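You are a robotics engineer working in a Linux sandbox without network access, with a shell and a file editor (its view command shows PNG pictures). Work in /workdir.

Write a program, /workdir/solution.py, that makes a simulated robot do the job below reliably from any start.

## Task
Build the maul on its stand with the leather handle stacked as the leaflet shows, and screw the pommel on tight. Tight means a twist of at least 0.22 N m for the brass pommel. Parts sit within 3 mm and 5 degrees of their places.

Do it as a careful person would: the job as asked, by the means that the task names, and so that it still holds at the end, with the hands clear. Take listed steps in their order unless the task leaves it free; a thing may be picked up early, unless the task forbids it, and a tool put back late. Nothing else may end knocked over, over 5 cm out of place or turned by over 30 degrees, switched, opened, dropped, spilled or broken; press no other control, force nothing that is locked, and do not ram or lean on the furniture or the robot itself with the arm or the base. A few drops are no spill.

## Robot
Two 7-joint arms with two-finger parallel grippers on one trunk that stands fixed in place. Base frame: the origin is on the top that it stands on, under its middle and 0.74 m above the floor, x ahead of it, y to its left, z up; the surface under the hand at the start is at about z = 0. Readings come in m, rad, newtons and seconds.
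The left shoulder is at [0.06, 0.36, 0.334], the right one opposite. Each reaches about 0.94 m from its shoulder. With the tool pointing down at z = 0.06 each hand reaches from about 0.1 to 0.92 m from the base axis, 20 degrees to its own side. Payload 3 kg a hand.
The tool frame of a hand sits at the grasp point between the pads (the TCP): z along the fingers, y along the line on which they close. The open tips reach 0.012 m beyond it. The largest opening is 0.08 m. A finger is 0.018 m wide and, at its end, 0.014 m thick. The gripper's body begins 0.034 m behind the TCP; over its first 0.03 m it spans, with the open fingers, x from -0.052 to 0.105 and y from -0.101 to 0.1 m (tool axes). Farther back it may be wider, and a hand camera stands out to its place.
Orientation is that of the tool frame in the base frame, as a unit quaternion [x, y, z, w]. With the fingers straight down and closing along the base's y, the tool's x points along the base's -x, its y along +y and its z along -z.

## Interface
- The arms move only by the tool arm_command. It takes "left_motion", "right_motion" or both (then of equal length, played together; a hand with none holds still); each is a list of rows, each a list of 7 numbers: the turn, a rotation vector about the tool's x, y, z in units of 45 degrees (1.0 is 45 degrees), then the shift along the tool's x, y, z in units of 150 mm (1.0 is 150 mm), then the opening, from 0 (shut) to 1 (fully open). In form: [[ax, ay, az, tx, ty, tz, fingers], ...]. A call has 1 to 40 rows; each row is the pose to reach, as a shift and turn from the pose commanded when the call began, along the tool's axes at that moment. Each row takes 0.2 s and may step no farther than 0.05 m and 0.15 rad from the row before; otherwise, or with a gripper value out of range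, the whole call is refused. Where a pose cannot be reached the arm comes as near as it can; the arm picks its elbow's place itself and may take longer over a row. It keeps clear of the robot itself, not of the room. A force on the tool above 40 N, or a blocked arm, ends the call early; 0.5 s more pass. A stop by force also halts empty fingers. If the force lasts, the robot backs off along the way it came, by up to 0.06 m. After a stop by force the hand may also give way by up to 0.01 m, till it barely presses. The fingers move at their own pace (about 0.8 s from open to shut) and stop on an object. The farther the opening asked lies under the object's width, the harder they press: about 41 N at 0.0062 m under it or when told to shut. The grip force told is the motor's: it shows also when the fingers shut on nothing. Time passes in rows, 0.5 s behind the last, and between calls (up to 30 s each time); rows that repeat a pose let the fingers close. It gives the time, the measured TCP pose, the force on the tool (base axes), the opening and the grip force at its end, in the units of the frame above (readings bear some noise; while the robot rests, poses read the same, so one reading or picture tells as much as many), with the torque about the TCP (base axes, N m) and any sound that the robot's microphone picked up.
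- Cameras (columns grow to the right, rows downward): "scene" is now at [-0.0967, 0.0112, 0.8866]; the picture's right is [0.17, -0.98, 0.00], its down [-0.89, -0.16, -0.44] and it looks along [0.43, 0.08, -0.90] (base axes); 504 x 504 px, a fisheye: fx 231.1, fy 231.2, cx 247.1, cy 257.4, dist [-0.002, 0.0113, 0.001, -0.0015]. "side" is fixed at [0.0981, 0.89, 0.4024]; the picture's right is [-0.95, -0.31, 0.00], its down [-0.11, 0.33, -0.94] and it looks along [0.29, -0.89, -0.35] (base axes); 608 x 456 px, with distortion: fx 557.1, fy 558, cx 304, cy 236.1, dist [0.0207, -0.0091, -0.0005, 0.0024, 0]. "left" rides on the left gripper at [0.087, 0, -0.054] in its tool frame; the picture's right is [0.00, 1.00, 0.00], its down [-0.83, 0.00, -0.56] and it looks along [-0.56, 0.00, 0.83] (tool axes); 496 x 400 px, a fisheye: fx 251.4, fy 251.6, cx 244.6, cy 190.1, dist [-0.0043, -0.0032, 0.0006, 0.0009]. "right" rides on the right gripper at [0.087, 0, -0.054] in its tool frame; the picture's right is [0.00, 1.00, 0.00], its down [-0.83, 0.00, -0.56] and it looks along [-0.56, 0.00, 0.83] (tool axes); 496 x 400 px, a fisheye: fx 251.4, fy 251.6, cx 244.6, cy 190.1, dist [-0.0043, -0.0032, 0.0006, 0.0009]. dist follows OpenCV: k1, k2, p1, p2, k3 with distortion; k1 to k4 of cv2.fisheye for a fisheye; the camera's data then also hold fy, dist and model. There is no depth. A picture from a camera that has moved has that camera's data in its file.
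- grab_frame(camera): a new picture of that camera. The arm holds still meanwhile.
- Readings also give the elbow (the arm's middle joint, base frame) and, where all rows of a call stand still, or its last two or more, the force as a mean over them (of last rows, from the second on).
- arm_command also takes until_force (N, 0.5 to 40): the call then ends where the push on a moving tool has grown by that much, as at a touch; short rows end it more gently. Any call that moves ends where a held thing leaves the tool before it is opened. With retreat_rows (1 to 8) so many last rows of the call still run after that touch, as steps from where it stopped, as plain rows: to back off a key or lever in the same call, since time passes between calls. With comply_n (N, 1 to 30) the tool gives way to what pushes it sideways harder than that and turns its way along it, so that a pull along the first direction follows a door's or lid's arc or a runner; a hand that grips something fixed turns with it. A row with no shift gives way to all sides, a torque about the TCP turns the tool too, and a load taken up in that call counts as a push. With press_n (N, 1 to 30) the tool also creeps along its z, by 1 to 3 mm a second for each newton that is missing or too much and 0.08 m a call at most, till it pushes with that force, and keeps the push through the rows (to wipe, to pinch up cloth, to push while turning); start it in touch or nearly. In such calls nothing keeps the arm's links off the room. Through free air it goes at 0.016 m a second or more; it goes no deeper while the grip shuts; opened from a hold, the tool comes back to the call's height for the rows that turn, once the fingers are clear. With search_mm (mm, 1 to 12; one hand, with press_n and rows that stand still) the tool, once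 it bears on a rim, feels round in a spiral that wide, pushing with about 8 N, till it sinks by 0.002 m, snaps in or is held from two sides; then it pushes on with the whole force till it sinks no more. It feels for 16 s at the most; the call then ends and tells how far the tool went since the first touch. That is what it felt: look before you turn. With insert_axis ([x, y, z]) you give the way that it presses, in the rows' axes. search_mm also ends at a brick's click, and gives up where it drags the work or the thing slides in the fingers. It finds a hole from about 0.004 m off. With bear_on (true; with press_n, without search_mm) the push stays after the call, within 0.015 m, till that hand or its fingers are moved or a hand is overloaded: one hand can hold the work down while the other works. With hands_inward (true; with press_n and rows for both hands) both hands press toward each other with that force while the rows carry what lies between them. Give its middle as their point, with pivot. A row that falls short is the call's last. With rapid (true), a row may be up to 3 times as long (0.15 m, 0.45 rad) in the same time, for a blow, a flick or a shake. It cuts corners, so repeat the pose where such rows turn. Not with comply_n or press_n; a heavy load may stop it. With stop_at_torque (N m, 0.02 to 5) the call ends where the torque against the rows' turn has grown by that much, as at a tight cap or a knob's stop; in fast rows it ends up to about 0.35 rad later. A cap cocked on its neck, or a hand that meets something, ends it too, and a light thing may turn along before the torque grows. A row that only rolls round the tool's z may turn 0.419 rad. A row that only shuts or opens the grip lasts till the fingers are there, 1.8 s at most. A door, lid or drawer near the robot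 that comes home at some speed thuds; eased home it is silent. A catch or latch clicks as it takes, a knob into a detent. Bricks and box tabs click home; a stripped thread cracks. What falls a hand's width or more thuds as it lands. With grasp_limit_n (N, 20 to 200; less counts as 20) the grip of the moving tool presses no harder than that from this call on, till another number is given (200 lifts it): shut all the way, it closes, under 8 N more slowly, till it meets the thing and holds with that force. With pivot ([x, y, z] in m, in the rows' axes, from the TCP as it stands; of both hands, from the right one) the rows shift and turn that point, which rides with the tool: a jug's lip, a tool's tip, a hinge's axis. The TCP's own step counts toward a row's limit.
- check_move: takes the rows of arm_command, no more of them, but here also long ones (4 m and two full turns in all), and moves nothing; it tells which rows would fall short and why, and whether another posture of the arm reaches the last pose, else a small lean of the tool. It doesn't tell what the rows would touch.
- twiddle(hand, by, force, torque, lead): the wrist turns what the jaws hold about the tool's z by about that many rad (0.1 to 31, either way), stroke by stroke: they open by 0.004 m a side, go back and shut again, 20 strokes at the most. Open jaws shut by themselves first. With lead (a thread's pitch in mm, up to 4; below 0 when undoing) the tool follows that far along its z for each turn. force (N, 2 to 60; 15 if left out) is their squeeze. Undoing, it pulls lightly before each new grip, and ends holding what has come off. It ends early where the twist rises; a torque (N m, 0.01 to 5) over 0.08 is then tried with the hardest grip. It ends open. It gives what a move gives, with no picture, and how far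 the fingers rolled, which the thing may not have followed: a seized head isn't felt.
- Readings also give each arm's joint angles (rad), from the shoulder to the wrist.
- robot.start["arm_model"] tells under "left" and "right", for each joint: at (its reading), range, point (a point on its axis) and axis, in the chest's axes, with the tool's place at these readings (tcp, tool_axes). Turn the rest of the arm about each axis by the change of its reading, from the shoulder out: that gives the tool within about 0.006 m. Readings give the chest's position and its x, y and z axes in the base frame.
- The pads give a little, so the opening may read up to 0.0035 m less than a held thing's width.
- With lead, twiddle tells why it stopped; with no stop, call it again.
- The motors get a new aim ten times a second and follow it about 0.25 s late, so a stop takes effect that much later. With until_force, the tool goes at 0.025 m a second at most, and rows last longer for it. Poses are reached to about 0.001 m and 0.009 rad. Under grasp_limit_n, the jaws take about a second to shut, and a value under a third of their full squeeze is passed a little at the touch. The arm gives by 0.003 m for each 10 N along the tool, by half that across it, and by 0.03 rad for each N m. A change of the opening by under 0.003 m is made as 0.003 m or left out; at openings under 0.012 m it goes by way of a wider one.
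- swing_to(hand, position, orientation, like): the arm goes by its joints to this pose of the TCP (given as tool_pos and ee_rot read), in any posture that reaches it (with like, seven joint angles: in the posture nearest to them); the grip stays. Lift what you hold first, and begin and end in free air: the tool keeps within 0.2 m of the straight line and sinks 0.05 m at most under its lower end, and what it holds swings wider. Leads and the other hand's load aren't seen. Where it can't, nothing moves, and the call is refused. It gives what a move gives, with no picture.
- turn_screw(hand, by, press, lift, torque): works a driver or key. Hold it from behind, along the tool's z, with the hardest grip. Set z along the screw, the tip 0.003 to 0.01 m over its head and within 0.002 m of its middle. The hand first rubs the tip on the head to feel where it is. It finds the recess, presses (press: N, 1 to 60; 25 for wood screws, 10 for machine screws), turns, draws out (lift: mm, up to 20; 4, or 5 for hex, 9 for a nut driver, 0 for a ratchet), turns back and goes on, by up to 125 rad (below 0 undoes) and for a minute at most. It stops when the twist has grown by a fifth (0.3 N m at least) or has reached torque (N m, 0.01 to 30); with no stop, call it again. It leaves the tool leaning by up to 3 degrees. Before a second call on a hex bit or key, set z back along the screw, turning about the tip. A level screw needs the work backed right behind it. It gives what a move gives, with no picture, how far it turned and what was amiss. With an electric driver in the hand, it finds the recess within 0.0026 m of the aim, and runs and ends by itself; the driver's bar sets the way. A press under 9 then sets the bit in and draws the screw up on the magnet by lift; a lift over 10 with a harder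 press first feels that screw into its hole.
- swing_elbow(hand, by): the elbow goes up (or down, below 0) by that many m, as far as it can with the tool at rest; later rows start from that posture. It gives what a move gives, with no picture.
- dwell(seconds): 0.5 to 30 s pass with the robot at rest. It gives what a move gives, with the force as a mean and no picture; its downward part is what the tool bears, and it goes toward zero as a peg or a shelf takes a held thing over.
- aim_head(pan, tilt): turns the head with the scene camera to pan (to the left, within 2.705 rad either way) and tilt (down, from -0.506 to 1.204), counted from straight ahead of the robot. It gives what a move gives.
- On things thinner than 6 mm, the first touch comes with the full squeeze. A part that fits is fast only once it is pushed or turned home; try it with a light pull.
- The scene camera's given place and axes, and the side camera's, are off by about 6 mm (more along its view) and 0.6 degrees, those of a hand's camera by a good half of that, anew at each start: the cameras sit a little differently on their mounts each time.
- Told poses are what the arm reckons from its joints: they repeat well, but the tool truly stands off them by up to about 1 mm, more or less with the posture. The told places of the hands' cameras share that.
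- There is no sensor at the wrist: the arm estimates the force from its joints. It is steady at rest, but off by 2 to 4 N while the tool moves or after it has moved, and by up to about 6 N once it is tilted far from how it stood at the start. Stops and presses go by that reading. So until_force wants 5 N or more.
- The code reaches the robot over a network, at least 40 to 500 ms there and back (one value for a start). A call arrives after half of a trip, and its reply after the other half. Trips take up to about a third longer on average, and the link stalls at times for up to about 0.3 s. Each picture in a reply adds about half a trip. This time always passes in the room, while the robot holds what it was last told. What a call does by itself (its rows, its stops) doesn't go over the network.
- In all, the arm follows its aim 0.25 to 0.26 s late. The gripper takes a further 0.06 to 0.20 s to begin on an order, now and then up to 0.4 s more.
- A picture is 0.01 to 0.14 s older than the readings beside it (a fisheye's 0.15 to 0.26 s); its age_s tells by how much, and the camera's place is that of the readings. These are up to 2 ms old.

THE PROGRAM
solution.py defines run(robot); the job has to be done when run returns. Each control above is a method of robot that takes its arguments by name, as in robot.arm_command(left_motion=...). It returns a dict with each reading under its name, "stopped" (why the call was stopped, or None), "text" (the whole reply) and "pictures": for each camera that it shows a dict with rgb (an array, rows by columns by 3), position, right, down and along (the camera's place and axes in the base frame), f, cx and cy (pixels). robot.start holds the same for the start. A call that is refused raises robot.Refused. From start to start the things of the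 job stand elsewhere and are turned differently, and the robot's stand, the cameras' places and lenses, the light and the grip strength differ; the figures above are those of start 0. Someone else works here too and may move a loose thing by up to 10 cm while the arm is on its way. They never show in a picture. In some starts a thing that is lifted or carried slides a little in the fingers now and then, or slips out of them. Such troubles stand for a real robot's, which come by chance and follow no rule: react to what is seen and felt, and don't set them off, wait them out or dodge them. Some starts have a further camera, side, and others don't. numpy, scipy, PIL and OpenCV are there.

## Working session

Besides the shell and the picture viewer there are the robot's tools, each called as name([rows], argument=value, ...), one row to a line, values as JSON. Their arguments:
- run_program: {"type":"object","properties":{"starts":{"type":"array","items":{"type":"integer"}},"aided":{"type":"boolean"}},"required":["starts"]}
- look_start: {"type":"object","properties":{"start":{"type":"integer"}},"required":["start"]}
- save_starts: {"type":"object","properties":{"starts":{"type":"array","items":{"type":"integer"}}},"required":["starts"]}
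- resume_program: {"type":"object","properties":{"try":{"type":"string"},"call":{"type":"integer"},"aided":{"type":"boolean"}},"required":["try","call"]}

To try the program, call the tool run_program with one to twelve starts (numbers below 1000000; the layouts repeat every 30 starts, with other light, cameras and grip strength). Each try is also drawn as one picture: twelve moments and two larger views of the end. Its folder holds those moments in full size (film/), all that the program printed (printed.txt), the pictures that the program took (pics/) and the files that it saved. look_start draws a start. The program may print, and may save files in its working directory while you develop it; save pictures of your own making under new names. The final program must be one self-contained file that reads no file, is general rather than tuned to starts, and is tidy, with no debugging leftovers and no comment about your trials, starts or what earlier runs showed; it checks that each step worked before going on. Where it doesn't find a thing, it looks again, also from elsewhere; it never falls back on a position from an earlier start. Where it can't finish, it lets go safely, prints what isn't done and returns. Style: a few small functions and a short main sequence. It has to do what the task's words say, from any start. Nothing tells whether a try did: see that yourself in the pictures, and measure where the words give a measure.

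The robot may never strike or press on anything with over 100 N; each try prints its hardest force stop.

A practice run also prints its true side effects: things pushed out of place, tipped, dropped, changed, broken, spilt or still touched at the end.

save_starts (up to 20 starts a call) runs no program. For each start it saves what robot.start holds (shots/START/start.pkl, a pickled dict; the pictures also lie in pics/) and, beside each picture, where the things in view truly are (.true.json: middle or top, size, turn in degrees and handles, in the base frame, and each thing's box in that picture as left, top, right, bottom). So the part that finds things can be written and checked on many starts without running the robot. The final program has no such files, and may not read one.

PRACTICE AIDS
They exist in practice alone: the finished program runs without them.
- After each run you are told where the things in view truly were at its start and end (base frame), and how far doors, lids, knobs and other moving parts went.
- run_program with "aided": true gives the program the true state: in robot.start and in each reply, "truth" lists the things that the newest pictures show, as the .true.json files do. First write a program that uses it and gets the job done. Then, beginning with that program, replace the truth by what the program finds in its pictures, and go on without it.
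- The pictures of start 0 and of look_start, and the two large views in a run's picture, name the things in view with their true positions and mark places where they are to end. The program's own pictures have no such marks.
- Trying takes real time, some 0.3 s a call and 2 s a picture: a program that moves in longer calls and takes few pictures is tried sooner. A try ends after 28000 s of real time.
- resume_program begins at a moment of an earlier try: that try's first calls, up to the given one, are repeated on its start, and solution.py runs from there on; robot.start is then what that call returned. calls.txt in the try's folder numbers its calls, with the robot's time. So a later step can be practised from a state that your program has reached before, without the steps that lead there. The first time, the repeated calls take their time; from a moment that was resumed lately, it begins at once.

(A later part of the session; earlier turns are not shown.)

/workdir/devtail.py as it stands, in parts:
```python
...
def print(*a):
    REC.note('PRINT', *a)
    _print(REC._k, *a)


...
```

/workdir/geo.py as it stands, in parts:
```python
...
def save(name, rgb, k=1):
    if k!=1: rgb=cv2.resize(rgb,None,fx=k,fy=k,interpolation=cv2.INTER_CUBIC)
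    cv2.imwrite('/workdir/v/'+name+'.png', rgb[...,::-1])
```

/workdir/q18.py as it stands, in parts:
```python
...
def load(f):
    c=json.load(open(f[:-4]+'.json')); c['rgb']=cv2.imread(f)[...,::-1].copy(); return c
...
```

```bash
cd /workdir && cat src/i_build.py
```

```text
# ---------------------------------------------------------------- building

def in_hand(arm, view):
    """The held part as a picture shows it: where it was gripped, unless it has slid down or tipped between the pads."""
    held = arm.held.out_of(arm.p, arm.R)
    across = unit(np.cross(arm.R[:, 1], held.axis))
    axes = np.c_[across, np.cross(held.axis, across), held.axis]
    pivot, give = min((arm.p - held.p) @ held.axis, held.height), min(0.0015 / held.height, 0.025)
    slide = 11 + 1000 * DEPTHS.get(held.kind, 0)
    shifts = np.mgrid[-2.1:2.2:0.7, -2:2.1:0.5, -slide:2.1:1].reshape(3, -1).T / 1000
    guesses = []
    for tip in range(-4, 5):
        p, R = moved(held.p, held.R, np.array([0, 0, 0, 0, give * tip, 0]), axes, pivot)
        doubts = abs(shifts) @ (8, 4, 3) + 0.01 * abs(tip)
        if held.kind == 'rod':
            doubts -= 0.4 * support([view], THREAD, p, R, shifts @ axes.T)
        scores = support([view], held.shape, p, R, shifts @ axes.T) - doubts
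        k = scores.argmax()
        guesses.append((replace(held, p=p + axes @ shifts[k], R=R, score=scores[k]), doubts[k]))
    guesses = sorted(guesses, key=lambda guess: -guess[0].score)[:3]
    fits = [(refine([view], guess, [.0005, .0005, .0005, .3 * give, .3 * give, .03], axes, pivot), doubt) for guess, doubt in guesses]
    seen = max(fits, key=lambda one: one[0].score - one[1])[0]
    if seen.kind != 'rod':
        seen.p = seen.p + axes @ (axes.T @ (held.top - seen.top) * (0.5, 1, 0))
    return seen


def measure(shop, arm):
    """From one picture, bring up to date how the part sits in the fingers and where the maul stands."""
    view = arm.look()
    held = in_hand(arm, view)
    view = view.behind(held.balls())
    maul = refine([view], best_shift([view], shop.maul, 0.006, 0.001), [.002, .002, 0, 0, 0, .02 * (not shop.built)])
    NOTE('measure', arm, view, held, maul)
    NOTE('prior', arm.held.out_of(arm.p, arm.R))
    if min(held.score, maul.score) < 0.27:
        raise Trouble(f'the {held.kind} or the stand is not where it should be')
    arm.held, shop.maul = held.within(arm.p, arm.R), maul


def upright(shop, arm):
    """The turn of the held part that is nearest to its present one and fits the stand."""
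    R = shop.maul.R @ turn(2, np.radians(np.arange(0, 360, 60 if arm.held.kind == 'rod' else 1)))
    return R[angle_between(R, arm.R @ arm.held.R).argmin()]


def present(shop, arm, mouth, depth):
    """Hold the part a little over and beyond the place where it goes on, so that the camera sees both."""
    held = arm.held
    turns = shop.maul.R @ turn(2, YAWS[::4] if held.kind == 'rod' else YAWS)
    p, R = carrying(held, shop.maul.p + (mouth + 0.015) * UP, turns)
    aside = 0.025 * (held.kind == 'rod') * UP - (held.radius + 0.028) * unit(R[..., 0] * (1, 1, 0))
    arm.take_up(arm.choose(p + aside, R, [-aside, -aside - (depth + 0.015) * UP], shop.posts(shop.maul), fingers(held.width + PLAY)))


def drop_height(shop, arm):
    """How low the held part's underside may go, for the fingers and the palm to stay clear."""
    p, R = carrying(arm.held, np.zeros(3), np.eye(3))
    if arm.held.kind in ('rod', 'pommel'):
        return shop.level - 0.002 * (arm.held.kind == 'rod')
    return max(shop.level + 0.0015 - min(finger_ends(arm.held.width, p, R)[:, 2].min(), 0), TIP - 0.025 - p[2])


def put_on(shop, arm):
    """Lower the held part into the socket or onto the rod, feeling round if it meets the rim."""
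    mouth, step, sunk = (TIP, 0.0025, 0.004) if shop.built else (RIM, 0.0012, 0.002)
    for _ in range(2):
        present(shop, arm, mouth, mouth - drop_height(shop, arm))
        measure(shop, arm)
        p, R = carrying(arm.held, shop.maul.p, upright(shop, arm))
        arm.reach(p + (mouth + 0.015) * UP, R)
        rim = mouth
        for shift in [0.0, *(step * circle(np.arange(6) * np.pi / 3)), 0.0]:
            arm.move(p + shift + (mouth + 0.006) * UP, R)
            arm.move(p + shift + drop_height(shop, arm) * UP, R, step=0.002, until_force=6)
            NOTE('lowered', arm.held.kind, (arm.p - p) * 1e3, arm.read('contact_force'))
            rim = max(rim, arm.p[2] - p[2])
            if arm.p[2] - p[2] < rim - sunk:
                return
        arm.reach(p + (mouth + 0.015) * UP, R)
    raise Trouble(f'the {arm.held.kind} does not go on')


def sits_right(shop, view, kind):
    """Whether the rod stands down in the socket, or the top of the stack has this part's colour rather than the last one's."""
    if kind == 'rod':
        down, up = [best_shift([view], Thing(kind, shop.maul.p + z * UP, shop.maul.R), 0.002, 0.0005) for z in (SOCKET, RIM)]
        NOTE('seat', view, down, up)
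        return down.score > max(up.score - 0.05, 0.27)
    part = Thing(kind, shop.maul.p + shop.level * UP)
    gaps = top_colour(view, part)
    NOTE('top', kind, view, gaps[part.colour], gaps[KINDS[shop.built[-1]][0]], min(gaps, key=gaps.get))
    return gaps[part.colour] < gaps[KINDS[shop.built[-1]][0]]


def on_stack(shop, arm, kind):
    return sits_right(shop, arm.look_at(shop.maul.p + TIP * UP, 0.15), kind)


def build_on(shop, kind):
    """Fetch the next part and put it on the maul, unless it has already slipped from the fingers onto that."""
    if not (shop.attempt and shop.built and shop.lacks(kind) and on_stack(shop, shop.right, kind)):
        arm = fetch(shop, kind)
        put_on(shop, arm)
        arm.grip(min(arm.held.width + 0.02, 0.08))
        arm.move(np.r_[arm.p[:2], TIP + 0.05])
        if not sits_right(shop, arm.look(), kind) and not on_stack(shop, arm, kind):
            raise Trouble(f'the {kind} is not on the stack')
    shop.add(kind)


def grip_pommel(shop):
    """Put the better placed hand round the pommel from straight above, aiming by its camera."""
    R, p = tool(YAWS), shop.maul.p + (TIP + 0.06) * UP
    plans = [(arm.choose(np.tile(p, (len(R), 1)), R, [-0.06 * UP], shop.posts(shop.maul)), arm) for arm in shop.arms]
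    choices, arm = min(plans, key=lambda plan: plan[0][0][0] if plan[0] else np.inf)
    R = R[arm.take_up(choices)]
    arm.grip(0.05)
    views = [arm.look()]
    arm.reach(p - 0.025 * UP, R)
    views.append(arm.look())
    guesses = [best_shift(views, Thing('pommel', shop.maul.p + (TIP - depth) * UP), 0.004, 0.0005) for depth in (0.003, 0.006, 0.009, 0.012)]
    pommel = refine(views, best(guesses), [.002, .002, .002, .03, .03, 0])
    NOTE('pommel', views, pommel)
    if pommel.score < 0.3:
        raise Trouble('the pommel is not on the rod')
    arm.reach(pommel.top - 0.002 * UP, R, step=0.004, until_force=8)
    return arm


def roll(arm, angle, **options):
    """Turn the hand about the rod till its last joint stands at that angle; shut fingers follow the thread down.

    Gives how far it turned, and whether the twist stopped it."""
    lead, before = PITCH / (2 * np.pi) * (arm.opening == 0), arm.q[6]
    angle -= before * arm.sign[6]
    parts = np.linspace(0, angle, int(abs(angle) / 0.4) + 2)[1:]
    rows = [[0, 0, part / (np.pi / 4), 0, 0, part * lead / 0.15, arm.opening / 0.08] for part in parts]
    reply = arm.shop.call('arm_command', **{f'{arm.side}_motion': rows}, **options)
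    return abs(arm.q[6] - before), 'torque' in (reply['stopped'] or '')


def tighten(shop):
    """Run the pommel down its thread, till it has stopped the hand three times running with more than the twist asked for."""
    arm, stops = grip_pommel(shop), 0
    for _ in range(16):
        roll(arm, -2.2)
        if not 0.03 < arm.grip(0.0) < 0.039:
            raise Trouble('the fingers did not get the pommel')
        turned, stopped = roll(arm, 2.2, stop_at_torque=TWIST)
        NOTE('stroke', turned, stopped, arm.read('grasp_force'), arm.p)
        arm.grip(0.046)
        shop.screwed, stops = shop.screwed + turned, (stops + 1) * stopped
        if stops == 3 and shop.screwed < 12:
            raise Trouble('the pommel binds on its thread')
        if stops == 3:
            return
    raise Trouble('the pommel does not come tight')
```

```bash
cd /workdir && ls runs/044_start350/film runs/044_start350/pics | tail -70; cat src/a_head.py | head -90
```

```text
416_right.json
416_right.png
422_right.json
422_right.png
427_right.json
427_right.png
429_right.json
429_right.png
438_right.json
438_right.png
444_right.json
444_right.png
448_right.json
448_right.png
450_right.json
450_right.png
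464_left.json
464_left.png
467_left.json
467_left.png
470_left.json
470_left.png
474_right.json
474_right.png
478_right.json
478_right.png
481_right.json
481_right.png
484_right.json
484_right.png
489_left.json
489_left.png
491_left.json
491_left.png
496_left.json
496_left.png
499_left.json
499_left.png
502_left.json
502_left.png
507_right.json
507_right.png
510_right.json
510_right.png
513_right.json
513_right.png
516_right.json
516_right.png
520_right.json
520_right.png
522_right.json
522_right.png
527_left.json
527_left.png
530_left.json
530_left.png
533_left.json
533_left.png
538_right.json
538_right.png
541_right.json
541_right.png
544_right.json
544_right.png
547_right.json
547_right.png
552_left.json
552_left.png
554_left.json
554_left.png
"""Build the maul on its stand as the leaflet shows, and screw the pommel on tight."""
from copy import copy
from dataclasses import dataclass, field, replace
from functools import partial
from itertools import permutations, product

import cv2
import numpy as np
from scipy.spatial.transform import Rotation

UP = np.array([0.0, 0.0, 1.0])
RANDOM = np.random.default_rng(0)


class Trouble(Exception):
    """A step did not work out."""


class Blocked(Trouble):
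    """An arm cannot go this way."""


def turn(axis, angle):
    """Rotation matrices about x, y or z (0, 1, 2)."""
    c, s = np.cos(angle), np.sin(angle)
    i, j = (axis + 1) % 3, (axis + 2) % 3
    R = np.zeros(np.shape(angle) + (3, 3))
    R[..., axis, axis], R[..., i, i], R[..., j, j], R[..., j, i], R[..., i, j] = 1, c, c, s, -s
    return R


def tool(yaw, lean=0.0):
    """Fingers down, the camera looking toward yaw; lean swings the fingers back under the camera."""
    return turn(2, yaw) @ turn(1, np.pi + np.asarray(lean))


def wrap(angle, period=2 * np.pi):
    return (angle + period / 2) % period - period / 2


def norm(v):
    return np.linalg.norm(v, axis=-1)


def unit(v):
    return v / (norm(v)[..., None] + 1e-12)


def apply(R, v):
    return np.einsum('...ij,...j->...i', R, v)


def angle_between(A, B):
    return np.arccos((((A * B).sum((-1, -2)) - 1) / 2).clip(-1, 1))


def pairs(a, b):
    """All pairs of the entries of a and b, as two arrays."""
    i, j = np.indices((len(a), len(b))).reshape(2, -1)
    return np.asarray(a)[i], np.asarray(b)[j]


def balls(a, b, count, radius):
    """A row of balls (x, y, z, radius) from a to b."""
    return np.c_[np.linspace(a, b, count), np.full(count, radius)]
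```

```bash
cd /workdir && ls src; wc -l src/*; cat src/*arm*.py; cat src/z_main.py
```

```text
a_head.py
b_view.py
c_arm.py
d_room.py
e_fit.py
f_find.py
g_shop.py
h_hold.py
i_build.py
z_main.py
   65 src/a_head.py
   56 src/b_view.py
  311 src/c_arm.py
   53 src/d_room.py
  104 src/e_fit.py
  238 src/f_find.py
  144 src/g_shop.py
  215 src/h_hold.py
  160 src/i_build.py
   51 src/z_main.py
 1397 total


# ---------------------------------------------------------------- arms

UPPER, FORE, ELBOW, WRIST, HAND = 0.316, 0.384, 0.0825, 0.088, 0.207
LINKS = [(0, balls((0, -.07, 0), (0, .07, 0), 3, .062)),
         (1, balls((0, 0, .08), (0, 0, .24), 3, .065)),
         (3, np.r_[balls((0, -.055, 0), (0, .055, 0), 2, .064), balls((-ELBOW, 0, .07), (-ELBOW, 0, .17), 3, .06)]),
         (4, np.r_[balls((0, .07, -.15), (0, .075, 0), 4, .045), balls((0, 0, 0), (0, .03, 0), 2, .055)])]
GRIPPER = np.r_[balls((0, 0, -.24), (0, 0, -.125), 4, .05),
                balls((0, -.075, -.075), (0, .075, -.075), 5, .033),
                balls((0, -.085, -.052), (0, .085, -.052), 9, .02),
                balls((-.046, -.007, -.05), (-.046, .007, -.05), 2, .008),
                [[.087, 0, -.056, .02], [.055, 0, -.07, .012], [-.032, 0, -.056, .013]]]
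TRUNK = [(x, y, radius, top) for y in (-.36, .36) for x, radius, top in
         ((.06, .078, .04), (.06, .066, .11), (.06, .06, .34), (-.02, .095, .11))] + [(-.04, 0, .05, 1.0)]
# The rack's posts, its upper shelves and its contents, as boxes from the bench's far left corner.
RACK = np.array([[(-.48, .018, -1), (-.435, 1, 2)], [(-.07, .018, -1), (0, 1, 2)], [(-.48, .018, .21), (0, 1, 2)], [(-.48, .1, -1), (0, 1, 2)]])
CAMERA, SIGHT = np.array([0.087, 0, -0.054]), np.array([-0.42, 0, 0.907])
YAWS, HEADROOM = np.radians(np.arange(-180, 180, 15)), 0.06
EASY = np.array([0.0, -0.1, 0.0, 2.1, 0.0, 1.1, 0.0])


def fingers(opening):
    """The two fingers as balls in the tool frame."""
    one = np.array([[-.004, .007, .005, .007], [.004, .007, .005, .007], [0, .011, -.007, .01], [0, .016, -.022, .012]])
    one[:, 1] += opening / 2
    return np.r_[one, one * (1, -1, 1, 1)]


def placed(shape, p, R):
    """Balls given in the frame (p, R), in the base frame."""
    centres = p[..., None, :] + shape[:, :3] @ np.swapaxes(R, -1, -2)
    return np.concatenate([centres, np.broadcast_to(shape[:, 3:], centres.shape[:-1] + (1,))], -1)


def post_gap(body, posts):
    """Least distance from balls to upright cylinders (x, y, radius, top)."""
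    posts = np.reshape(posts, (-1, 4))
    side = norm(body[..., None, :2] - posts[:, :2]) - posts[:, 2]
    over = body[..., None, 2] - posts[:, 3]
    gap = np.hypot(side.clip(0), over.clip(0)) + np.maximum(side, over).clip(None, 0) - body[..., None, 3]
    return gap.min((-1, -2), initial=1.0)


def lowest(body):
    return (body[..., 2] - body[..., 3]).min(-1)


def ball_gap(a, b):
    return (norm(a[..., :, None, :3] - b[..., None, :, :3]) - a[..., :, None, 3] - b[..., None, :, 3]).min((-1, -2))


@dataclass
class Room:
    """The bench's edges (walls behind and to the right, a rack to the left) and the leaflet's foot."""
    far: float
    right: float
    left: float
    leaflet: np.ndarray
    leaflet_yaw: float

    def gap(self, body):
        x, y, z, r = np.moveaxis(body, -1, 0)
        deep, wide, _ = np.moveaxis((body[..., :3] - self.leaflet) @ turn(2, self.leaflet_yaw), -1, 0)
        sheet = np.maximum(0.43 * z - 0.9 * deep, z - 0.285)
        sheet = np.hypot(sheet.clip(0), (abs(wide) - 0.215).clip(0))
        corner = body[..., :3] - (self.far, self.left, 0)
        rack = [norm(np.maximum(low - corner, corner - high).clip(0)) for low, high in RACK]
        return (np.minimum.reduce([self.far - x, y - self.right, sheet, *rack]) - r).min(-1)

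    def holds(self, points, margin=0.015):
        """Whether points lie over the open bench."""
        spots = points[..., None, [0, 1, 2, 2]] * (1, 1, 0, 0)
        edge = np.minimum(points[..., 0] + 0.04, self.left - points[..., 1])
        return np.minimum.reduce([self.gap(spots), post_gap(spots, TRUNK), edge]) > margin

    def hides(self, eye, points):
        """Whether the leaflet stands between an eye and the points."""
        eye, points = [(v - self.leaflet) @ turn(2, self.leaflet_yaw) for v in (eye, points)]
        near, far = eye @ (-0.9, 0, 0.43), points @ (-0.9, 0, 0.43)
        crossing = eye + (points - eye) * (near / (near - far))[..., None]
        return (near * far < 0) & (abs(crossing[..., 1]) < 0.215) & (crossing[..., 2] < 0.285)

    def grid(self, z, middle=(0, 0), reach=1.0):
        """Points over the bench at a height, within reach of a middle."""
        low, high = np.maximum(np.subtract(middle, reach), (-0.04, self.right)), np.minimum(np.add(middle, reach), (self.far, self.left))
        return plane(np.arange(low[0], high[0], CELL), np.arange(low[1], high[1], CELL), z)


class Arm:
    """One arm: its readings, its kinematics and its moves."""

    def __init__(self, shop, side):
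        model = shop.readings['arm_model'][side]
        self.shop, self.side = shop, side
        self.shoulder = np.add(model['point'][0], shop.readings['chest position'])
        self.limits = np.array(model['range']).T
        self.sign = np.where(np.arange(7) % 2, 1.0, np.sign(model['axis'][0][2]))
        self.opening, self.held, self.mount = 0.08, None, np.zeros(6)
        postures = self.postures(self.shoulder * (1, 0.9, 1) + (0.37, 0, 0.09), tool(0.0, 0.3))
        self.rest = postures[np.nanargmin(norm(postures - EASY))]

    p = property(lambda self: np.array(self.read('tool_pos')))
    R = property(lambda self: Rotation.from_quat(self.read('ee_rot')).as_matrix())
    q = property(lambda self: np.array(self.read('joint angles')))
    load = property(lambda self: self.held.balls() if self.held else np.zeros((0, 4)))
    other = property(lambda self: self.shop.left if self.side == 'right' else self.shop.right)

    def read(self, name):
        return self.shop.readings[f'{self.side}_{name}']

    def frames(self, q):
        """Place and axes of each link; the last is the tool."""
        steps = [(0, 0, 0), (0, 0, 0), (0, 0, UPPER), (ELBOW, 0, 0), (-ELBOW, 0, FORE), (0, 0, 0), (-WRIST, 0, HAND)]
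        p, R, out = self.shoulder, np.eye(3), []
        for k, step in enumerate(steps):
            p, R = p + R @ np.array(step, float), R @ turn(1 if k % 2 else 2, q[..., k] * self.sign[k])
            out.append((np.broadcast_to(p, R.shape[:-1]), R))
        return out

    def body(self, q, hand=None):
        """The arm and its load as balls; the left arm is the mirror image of the right one."""
        frames = self.frames(q)
        hand = np.r_[fingers(self.read('width')), self.load] if hand is None else hand
        shapes = [(k, shape * (1, self.sign[0], 1, 1)) for k, shape in LINKS] + [(6, np.r_[GRIPPER, hand])]
        return np.concatenate([placed(shape, *frames[k]) for k, shape in shapes], -2)

    def postures(self, p, R):
        """Joint angles for each tool pose, over a sweep of the last joint; NaN where there are none."""
        u7 = np.linspace(*self.limits[:, 6], 48) * self.sign[6]
        R6 = R[..., None, :, :] @ turn(2, -u7)
        v = apply(np.swapaxes(R6, -1, -2), (p - self.shoulder)[..., None, :]) - (-WRIST, 0, HAND)
        a, b = np.hypot(UPPER, ELBOW), np.hypot(FORE, ELBOW)
        with np.errstate(invalid='ignore'):
            u4 = np.arccos((norm(v) ** 2 - a * a - b * b) / (2 * a * b)) + np.arcsin(ELBOW / a) + np.arcsin(ELBOW / b)
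            v4 = turn(1, -u4) @ np.array([ELBOW, 0, UPPER]) + (-ELBOW, 0, FORE)
            bend = np.arccos(v4[..., 2] / np.hypot(v[..., 0], v[..., 2]))
        out = []
        for wrist in (1, -1):
            u6 = wrap(wrist * bend - np.arctan2(v[..., 0], v[..., 2]) - 1.3) + 1.3
            w = apply(turn(1, u6), v)
            u5 = wrap(np.arctan2(0, v4[..., 0]) - np.arctan2(w[..., 1], w[..., 0]))
            M = R6 @ turn(1, -u6) @ turn(2, -u5) @ turn(1, -u4)
            for s in (1, -1):
                u1, u3 = np.arctan2(s * M[..., 1, 2], s * M[..., 0, 2]), np.arctan2(s * M[..., 2, 1], -s * M[..., 2, 0])
                u2 = s * np.arccos(M[..., 2, 2].clip(-1, 1))
                out.append(np.stack([u1, u2, u3, u4, u5, u6, u7 + 0 * u1], -1) * self.sign)
        q = np.concatenate(out, -2)
        q[~((self.slack(q) > 0.04) & (abs(q[..., 4]) < 2.2) & (q[..., 3] > 0.55))] = np.nan
        return q

    def follow(self, q, p, R, steps=8):
        """The postures that a straight move from q to a pose goes through: the joints turn as little as they can."""
        path = []
        for left in range(steps, 0, -1):
            places, axes = (np.stack(part, q.ndim - 1) for part in zip(*self.frames(q)))
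            spin = apply(axes, np.eye(3)[2 - np.arange(7) % 2]) * self.sign[:, None]
            slope = np.concatenate([np.cross(spin, places[..., -1:, :] - places), spin], -1)
            error = [p - places[..., -1, :], Rotation.from_matrix(R @ np.swapaxes(axes[..., -1, :, :], -1, -2)).as_rotvec()]
            q = q + apply(slope, apply(np.linalg.inv(np.swapaxes(slope, -1, -2) @ slope + 1e-6 * np.eye(6)), np.concatenate(error, -1))) / left
            path.append(q := q.clip(*self.limits))

    def slack(self, q):
        return np.minimum(q - self.limits[0], self.limits[1] - q).min(-1)

    def clearance(self, q, posts, other, hand=None):
        """Room to spare (m) from the furniture, the robot itself and the given things."""
        body = self.body(q, hand)
        return np.minimum.reduce([
            self.shop.room.gap(body[..., 3:, :]) - 0.012,
            lowest(body),
            post_gap(body[..., 6:, :], TRUNK) - 0.039,
            ball_gap(body[..., :6, :], body[..., 11:, :]) - 0.025,
            ball_gap(body[..., 3:, :], self.other.body(other)) - 0.02,
            post_gap(body[..., 6:, :], posts) - 0.004])

    def choose(self, p, R, shifts=(), posts=None, hand=None, cost=0.0, least=-0.005, straight=False):
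        """Rank tool poses by how well the arm takes them up and goes on to the shifted ones: (cost, index, posture)."""
        posts = self.shop.posts() if posts is None else posts
        q = self.follow(np.tile(self.q, (len(R), 1)), p, R)[-1, :, None] if straight else self.postures(p, R)
        index, sweep = np.nonzero(~np.isnan(q).any(-1))
        q, stops = [q[index, sweep]], np.array([(p + shift)[index] for shift in [0.0, *shifts]])
        for stop in stops[1:]:
            q.append(self.follow(q[-1], stop, R[index], 4)[-1])
        q = np.array(q)
        good = ((self.slack(q) > 0.03) & (norm(self.frames(q)[-1][0] - stops) < 0.002)).all(0)
        q, index = q[:, good], index[good]
        cost = (np.broadcast_to(cost, len(R))[index] + (q[0] - EASY) ** 2 @ (.1, .1, .25, .05, .25, .1, .06)
                + 6 * (0.3 - np.minimum(self.slack(q), q[..., 5]).min(0)).clip(0) + 0.1 * abs(q[0] - self.q).max(-1)
                + 10 * (abs(q - q[0]).max((0, -1)) - 0.5).clip(0) + self.shop.attempt * RANDOM.random(len(R))[index])
        ranked, order = [], np.argsort(cost)
        for batch in np.array_split(order, len(order) // 150 + 1):
            if len(batch) == 0 or len(ranked) > 20 and cost[batch[0]] > sorted(c for c, _, _ in ranked)[10]:
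                break
            spare = self.clearance(q[:, batch], posts, self.other.rest, hand).min(0)
            ranked += [(cost[k] + 60 * max(0.02 - s, 0) + 1000 * max(-s, 0), index[k], q[0, k]) for k, s in zip(batch, spare) if s > least]
        return sorted(ranked, key=lambda choice: choice[0])

    def passable(self, a, b, posts, margin):
        """Whether the straight swing between two postures is clear, stays near the tool's line and does not dip."""
        path = np.linspace(a, b, int(abs(a - b).max() / 0.03) + 3)
        tcp, low = self.frames(path)[-1][0], lowest(self.body(path))
        if norm(tcp - np.linspace(tcp[0], tcp[-1], len(tcp))).max() > 0.15 or low.min() < min(low[0], low[-1], HEADROOM) - 0.008:
            return False
        spare = self.clearance(path, posts, self.other.q)
        wanted = [min(spare[end], 0.004) - 0.002 + 10 * margin * norm(tcp - tcp[end]) for end in (0, -1)]
        return (spare >= np.min(wanted, 0).clip(None, margin)).all() and tcp[:, 2].min() > min(tcp[0, 2], tcp[-1, 2]) - 0.03

    def route(self, goal, margin):
        """Postures to swing through to the goal, by two trees that grow toward each other; none if there is no way."""
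        start, posts = self.q, self.shop.posts()

        def free(a, b):
            return self.passable(a, b, posts, margin)

        def shortened(way):
            ahead = next((k for k in range(len(way) - 1, 1, -1) if free(way[0], way[k])), 1)
            return way[:1] + shortened(way[ahead:]) if len(way) > 2 else way
        if free(start, goal):
            return [goal]
        spread = np.tile(np.linspace(0.15, 1.2, 600), 4)[:, None]
        aims = start + RANDOM.beta(0.7, 0.7, spread.shape) * (goal - start)
        aims += RANDOM.random(spread.shape) ** 2 * (self.rest - aims) + RANDOM.normal(0, spread, aims.shape)
        trees, ways = ([[start]], [[goal]]), []
        for k, aim in enumerate(aims.clip(self.limits[0] + 0.05, self.limits[1] - 0.05)):
            if len(ways) >= (6 if k < 600 else 1):
                break
            near = min(trees[k % 2], key=lambda branch: norm(branch[-1] - aim))
            node = near[-1] + unit(aim - near[-1]) * min(norm(aim - near[-1]), RANDOM.uniform(0.3, 1.2))
            if lowest(self.body(node)) > HEADROOM and self.clearance(node, posts, self.other.q) > margin and free(near[-1], node):
                trees[k % 2].append(near + [node])
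                meeting = min(trees[1 - k % 2], key=lambda branch: norm(branch[-1] - node))
                if free(node, meeting[-1]):
                    ways.append(shortened(meeting + [node] + near[::-1] if k % 2 else near + [node] + meeting[::-1]))
        return min(ways, key=lambda way: (norm(np.diff(way, axis=0)) + 0.3).sum(), default=[])[1:]

    def swing_straight(self, q):
        """One swing to a posture, or two shorter ones if that is refused."""
        p, R = self.frames(q)[-1]
        try:
            self.shop.call('swing_to', hand=self.side, position=p.tolist(), like=q.tolist(),
                           orientation=Rotation.from_matrix(R).as_quat().tolist())
        except Blocked:
            if abs(q - self.q).max() < 0.35:
                raise
            self.swing_straight((self.q + q) / 2)
            self.swing_straight(q)
        if norm(self.body(self.q) - self.body(q))[3:].max() > 0.06:
            raise Blocked(f'the {self.side} arm stopped on its way')

    def swing(self, goal):
        if norm(self.body(self.q) - self.body(goal)).max() < 0.01:
            return
        way = self.route(goal, 0.016) or self.route(goal, 0.008) or self.route(goal, 0.002)
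        if not way:
            raise Blocked(f'no free way for the {self.side} arm')
        for q in way:
            self.swing_straight(q)

    def take_up(self, choices):
        """Swing to the first of the ranked choices that can be reached, and let the arm settle; gives its index."""
        self.other.swing(self.other.rest)
        for _, index, q in choices[:1] + choices[3:30:9]:
            try:
                self.swing(q)
                self.shop.call('dwell', seconds=0.5)
                return index
            except Blocked as trouble:
                print(trouble)
        raise Trouble(f'the {self.side} arm cannot get there')

    def move(self, p, R=None, step=0.025, **options):
        """Straight toward a pose nearby, as far as the arm stays off the furniture; tells whether the tool got there."""
        R = self.R if R is None else R
        gaps = self.shop.room.gap(self.body(np.r_[[self.q], self.follow(self.q, p, R)], GRIPPER)[:, 3:])
        share = np.cumprod(gaps[1:] > min(gaps[0] - 0.001, 0.005)).mean()
        shift, spin = share * self.R.T @ (p - self.p), share * Rotation.from_matrix(self.R.T @ R).as_rotvec()
        count = int(np.clip(np.ceil(max(norm(shift) / step, norm(spin) / 0.12)), 1, 39))
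        parts = [*np.arange(1, count + 1) / count, 1.0]
        rows = [np.r_[k * spin / (np.pi / 4), k * shift / 0.15, self.opening / 0.08].tolist() for k in parts]
        NOTE('guard', share, gaps) if share < 1 else None
        self.shop.call('arm_command', **{f'{self.side}_motion': rows}, **options)
        return norm(self.p - p) < 0.003 and angle_between(self.R, R) < 0.05

    def reach(self, p, R=None, **options):
        if not self.move(p, R, **options):
            raise Trouble(f'the {self.side} hand fell short')

    def grip(self, opening):
        """Open or shut the fingers; gives the opening they come to."""
        self.opening, self.held = opening, None
        self.shop.call('arm_command', **{f'{self.side}_motion': [[0.0] * 6 + [opening / 0.08]]})
        return self.read('width')

    def look(self):
        hand = placed(fingers(self.read('width') + 0.002) * (1, 1, 1, 1.2), self.p, self.R)
        picture = self.shop.robot.grab_frame(camera=self.side)['pictures'][self.side]
        view = View(picture, np.r_[hand, self.body(self.q)[:6], self.other.body(self.other.q)]).mounted(self.mount)
        bench = self.shop.room.grid(0.0)[::5, ::5]
        view.mat = mat_colour(view.colours(bench[view.behind(placed(self.load, self.p, self.R)).shows(bench)]))
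        return view

    def look_at(self, point, distance, wish=None):
        """Bring the camera to that distance from a point, near a wished yaw and lean, and take a picture."""
        yaws, leans = pairs(YAWS, (-0.15, 0.0, 0.25, 0.5, 0.75) if wish else (0.25, 0.45, 0.65))
        cost = 4 * wrap(yaws - wish[0]) ** 2 + 12 * (leans - wish[1]) ** 2 if wish else 0.0
        R = tool(yaws, leans)
        self.take_up(self.choose(point - R @ (CAMERA + distance * SIGHT), R, cost=cost))
        return self.look()


# ---------------------------------------------------------------- the job

def let_go(shop):
    """Set down whatever a hand still holds, right below it if there is no way to a free spot, and take the hands away."""
    for arm in shop.arms:
        try:
            if arm.held:
                arm.move(arm.p + 0.04 * UP)
                set_down(shop, arm)
        except Trouble as trouble:
            print(trouble)
        if arm.held:
            release(arm, arm.p[2])
        elif arm.opening < 0.02:
            arm.grip(0.05)
    raise_hands(shop)


def persist(shop, step, *arguments):
    """Do a step; if it fails, clear the hands, look at the bench anew and try again."""
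    for attempt in range(4):
        shop.attempt = attempt
        try:
            if attempt:
                let_go(shop)
                survey(shop, 0.02 * (attempt - 1))
            return step(shop, *arguments)
        except Trouble as trouble:
            print(f'{trouble}; trying again' if attempt < 3 else trouble)
    raise Trouble('giving up')


def run(robot):
    shop = None
    try:
        shop = Shop(robot)
        persist(shop, prepare)
        for kind in LEAFLET:
            persist(shop, build_on, kind)
        persist(shop, tighten)
        print('The maul is built and its pommel is tight.')
    except Trouble as trouble:
        left = LEAFLET[len(shop.built):] if shop else LEAFLET
        print(f'{trouble}. Not done:', ', '.join([*left, 'tightening the pommel']))
    try:
        if shop:
            let_go(shop)
    except Trouble as trouble:
        print(trouble)
```

```bash
cd /workdir && ls runs/044_start350/film; python -c "
from PIL import Image
import glob,json
d='runs/044_start350/'
fs=[d+'pics/%s_right.png'%n for n in ('416','422','427','429')]
ims=[Image.open(f).convert('RGB') for f in fs]
W=Image.new('RGB',(1984,1600))
for i,im in enumerate(ims): W.paste(im.resize((992,800),Image.LANCZOS),((i%2)*992,(i//2)*800))
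W.save('v350.png')
for f in fs:
    j=json.load(open(f[:-4]+'.json')); print({k:j[k] for k in ('position','along','right')})
"
```

```text
00_0s.png
01_24s.png
02_67s.png
03_131s.png
04_168s.png
05_211s.png
06_263s.png
07_331s.png
08_409s.png
09_564s.png
10_700s.png
11_853s.png
{'position': [0.3211, 0.0756, 0.3443], 'along': [-0.1059, 0.0204, -0.9942], 'right': [0.1761, 0.9844, 0.0015]}
{'position': [0.2768, 0.0826, 0.3711], 'along': [-0.1067, 0.0208, -0.9941], 'right': [0.1758, 0.9844, 0.0018]}
{'position': [0.3207, -0.2152, 0.1767], 'along': [0.32, 0.0828, -0.9438], 'right': [-0.2555, 0.9668, -0.0019]}
{'position': [0.3087, -0.1628, 0.1455], 'along': [0.3256, 0.0904, -0.9412], 'right': [-0.2634, 0.9647, 0.0016]}
```

View /workdir/v350.png

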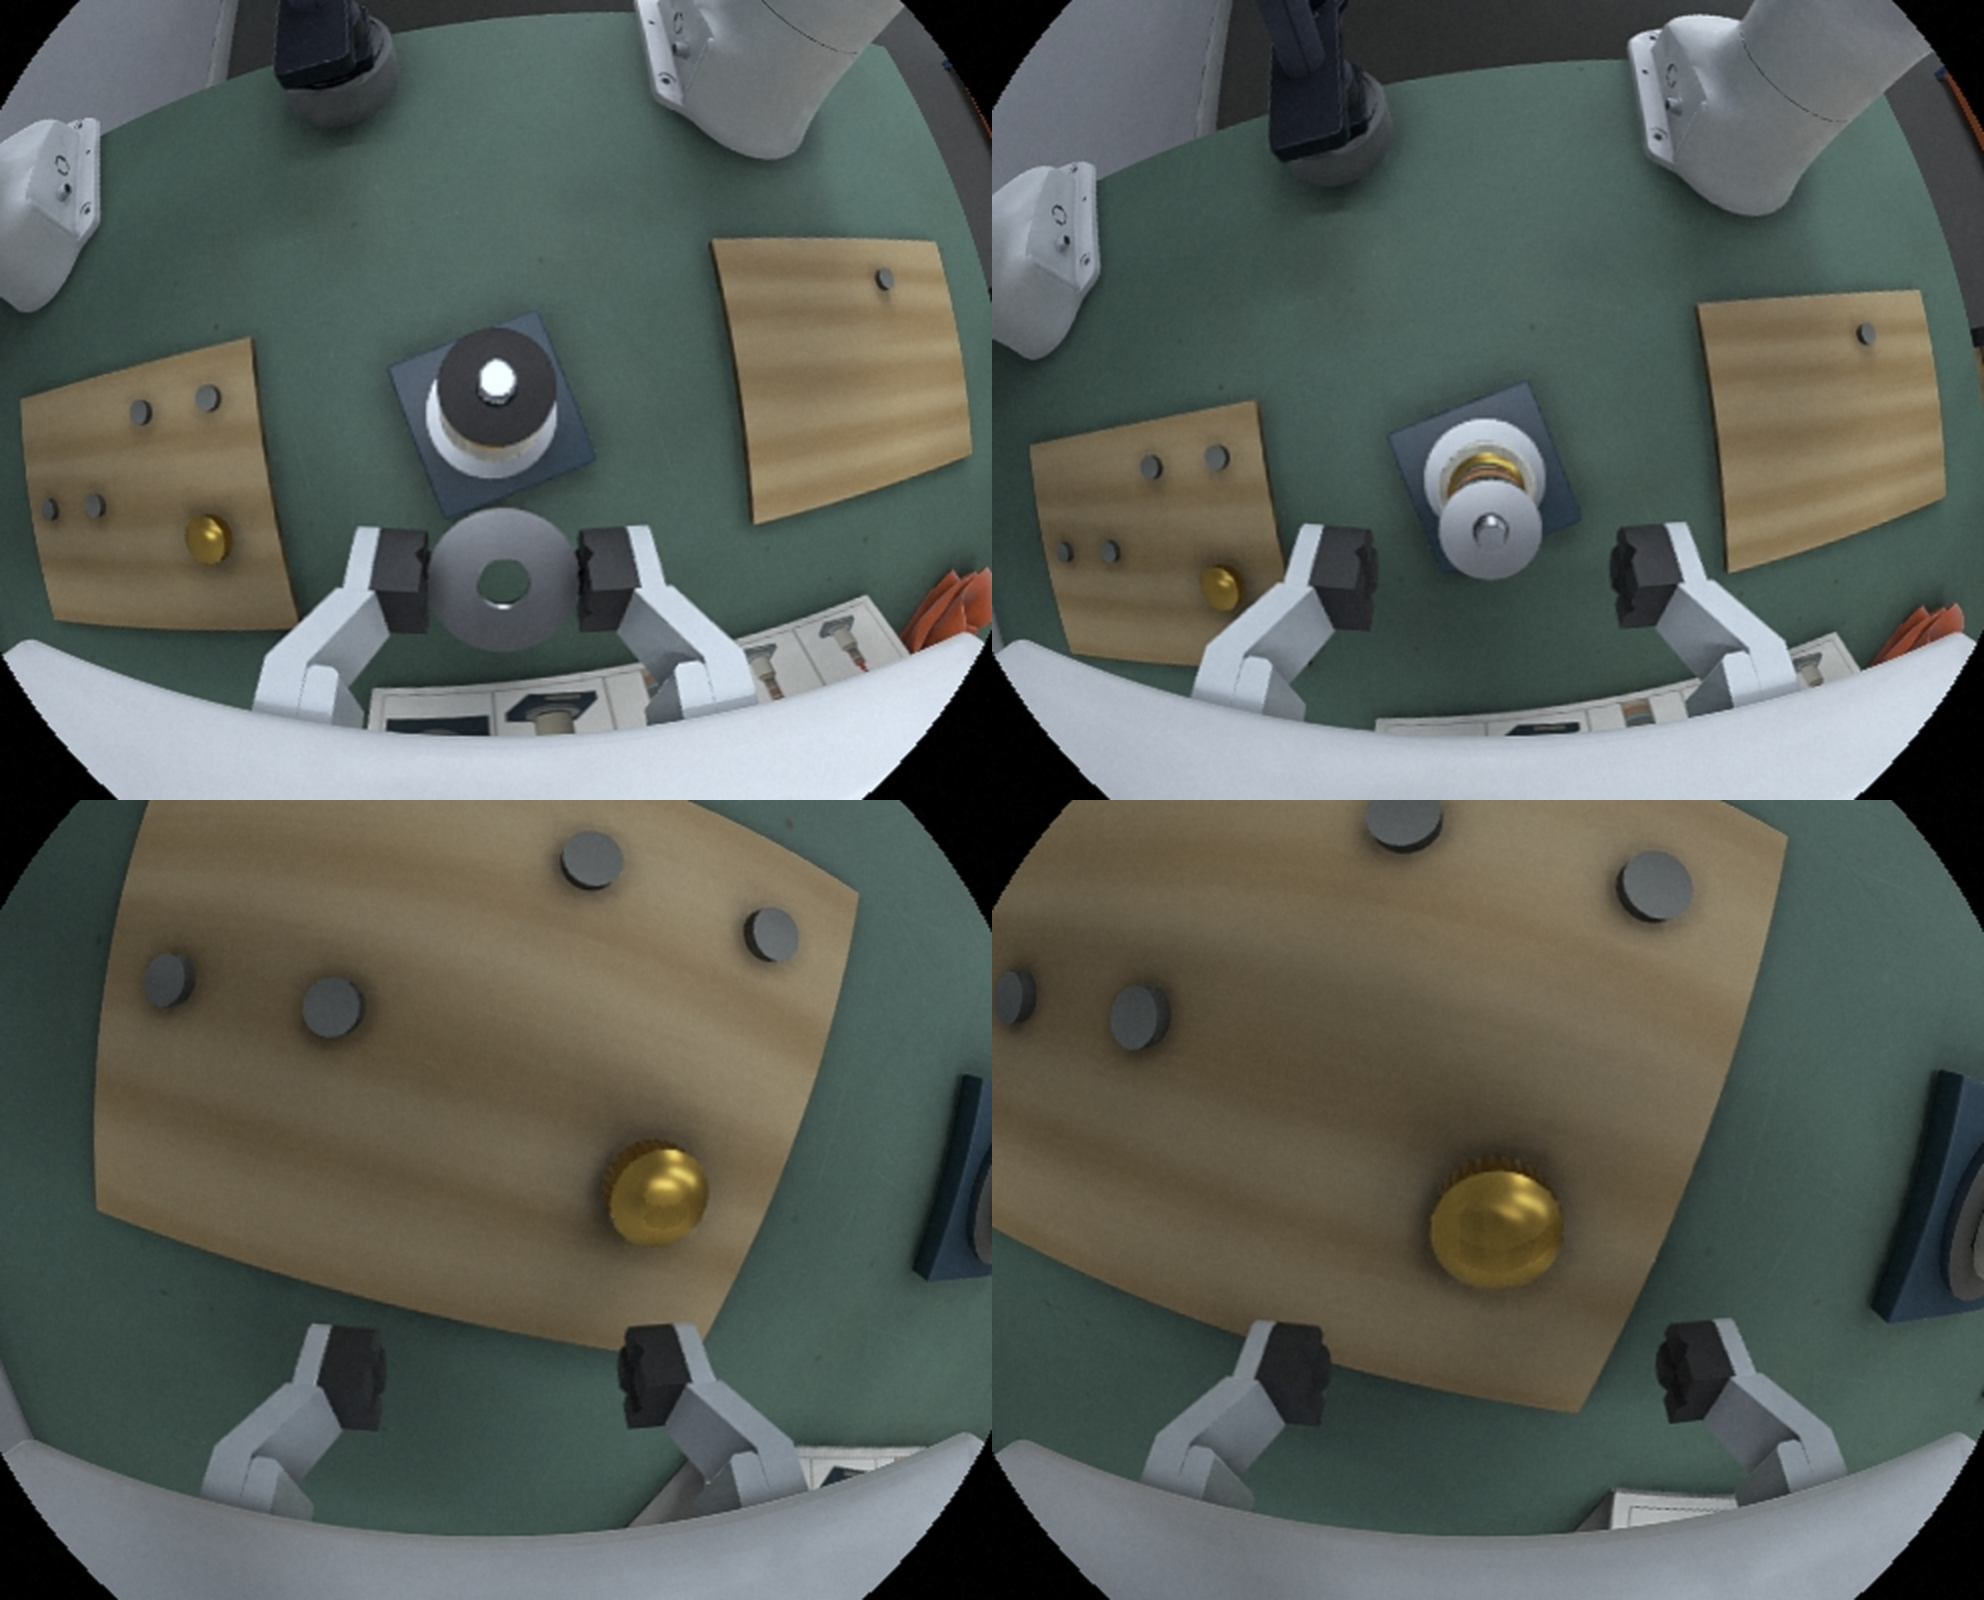

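```bash
cd /workdir && python -c "
from PIL import Image
import glob,json
d='runs/044_start350/'
fs=[d+'pics/%s_right.png'%n for n in ('438','444','448','450')]
ims=[Image.open(f).convert('RGB') for f in fs]
W=Image.new('RGB',(1984,1600))
for i,im in enumerate(ims): W.paste(im.resize((992,800),Image.LANCZOS),((i%2)*992,(i//2)*800))
W.resize((1488,1200),Image.LANCZOS).save('v350.png')
for f in fs:
    j=json.load(open(f[:-4]+'.json')); print({k:j[k] for k in ('position','along','right')})
"; sed -n 375,402p runs/044_start350/calls.txt
```

```text
{'position': [0.2964, 0.0556, 0.3294], 'along': [0.1495, 0.2956, -0.9435], 'right': [-0.9049, 0.4254, -0.0101]}
{'position': [0.2768, 0.0154, 0.3496], 'along': [0.1377, 0.2739, -0.9519], 'right': [-0.9057, 0.4239, -0.009]}
{'position': [0.2448, 0.0153, 0.3375], 'along': [0.3995, 0.3965, -0.8266], 'right': [-0.708, 0.7062, -0.0034]}
{'position': [0.2448, 0.0153, 0.3127], 'along': [0.398, 0.4003, -0.8254], 'right': [-0.7072, 0.707, 0.0018]}
375 653.6 s arm_command
376 654.8 s arm_command
377 656.9 s arm_command
378 658.1 s arm_command
379 659.4 s arm_command
380 659.7 s grab_frame
381 661.9 s swing_to
382 663.7 s swing_to
383 665.0 s dwell
384 665.2 s grab_frame
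385 666.9 s arm_command
386 667.2 s grab_frame
387 669.3 s arm_command
388 671.5 s arm_command
389 672.9 s arm_command
390 674.2 s arm_command
391 676.2 s arm_command
392 678.4 s swing_to
393 680.8 s swing_to
394 682.1 s dwell
395 682.4 s grab_frame
396 684.9 s arm_command
397 686.1 s arm_command
398 688.5 s arm_command
399 689.9 s arm_command
400 691.3 s arm_command
401 691.5 s grab_frame
402 693.2 s swing_to
```

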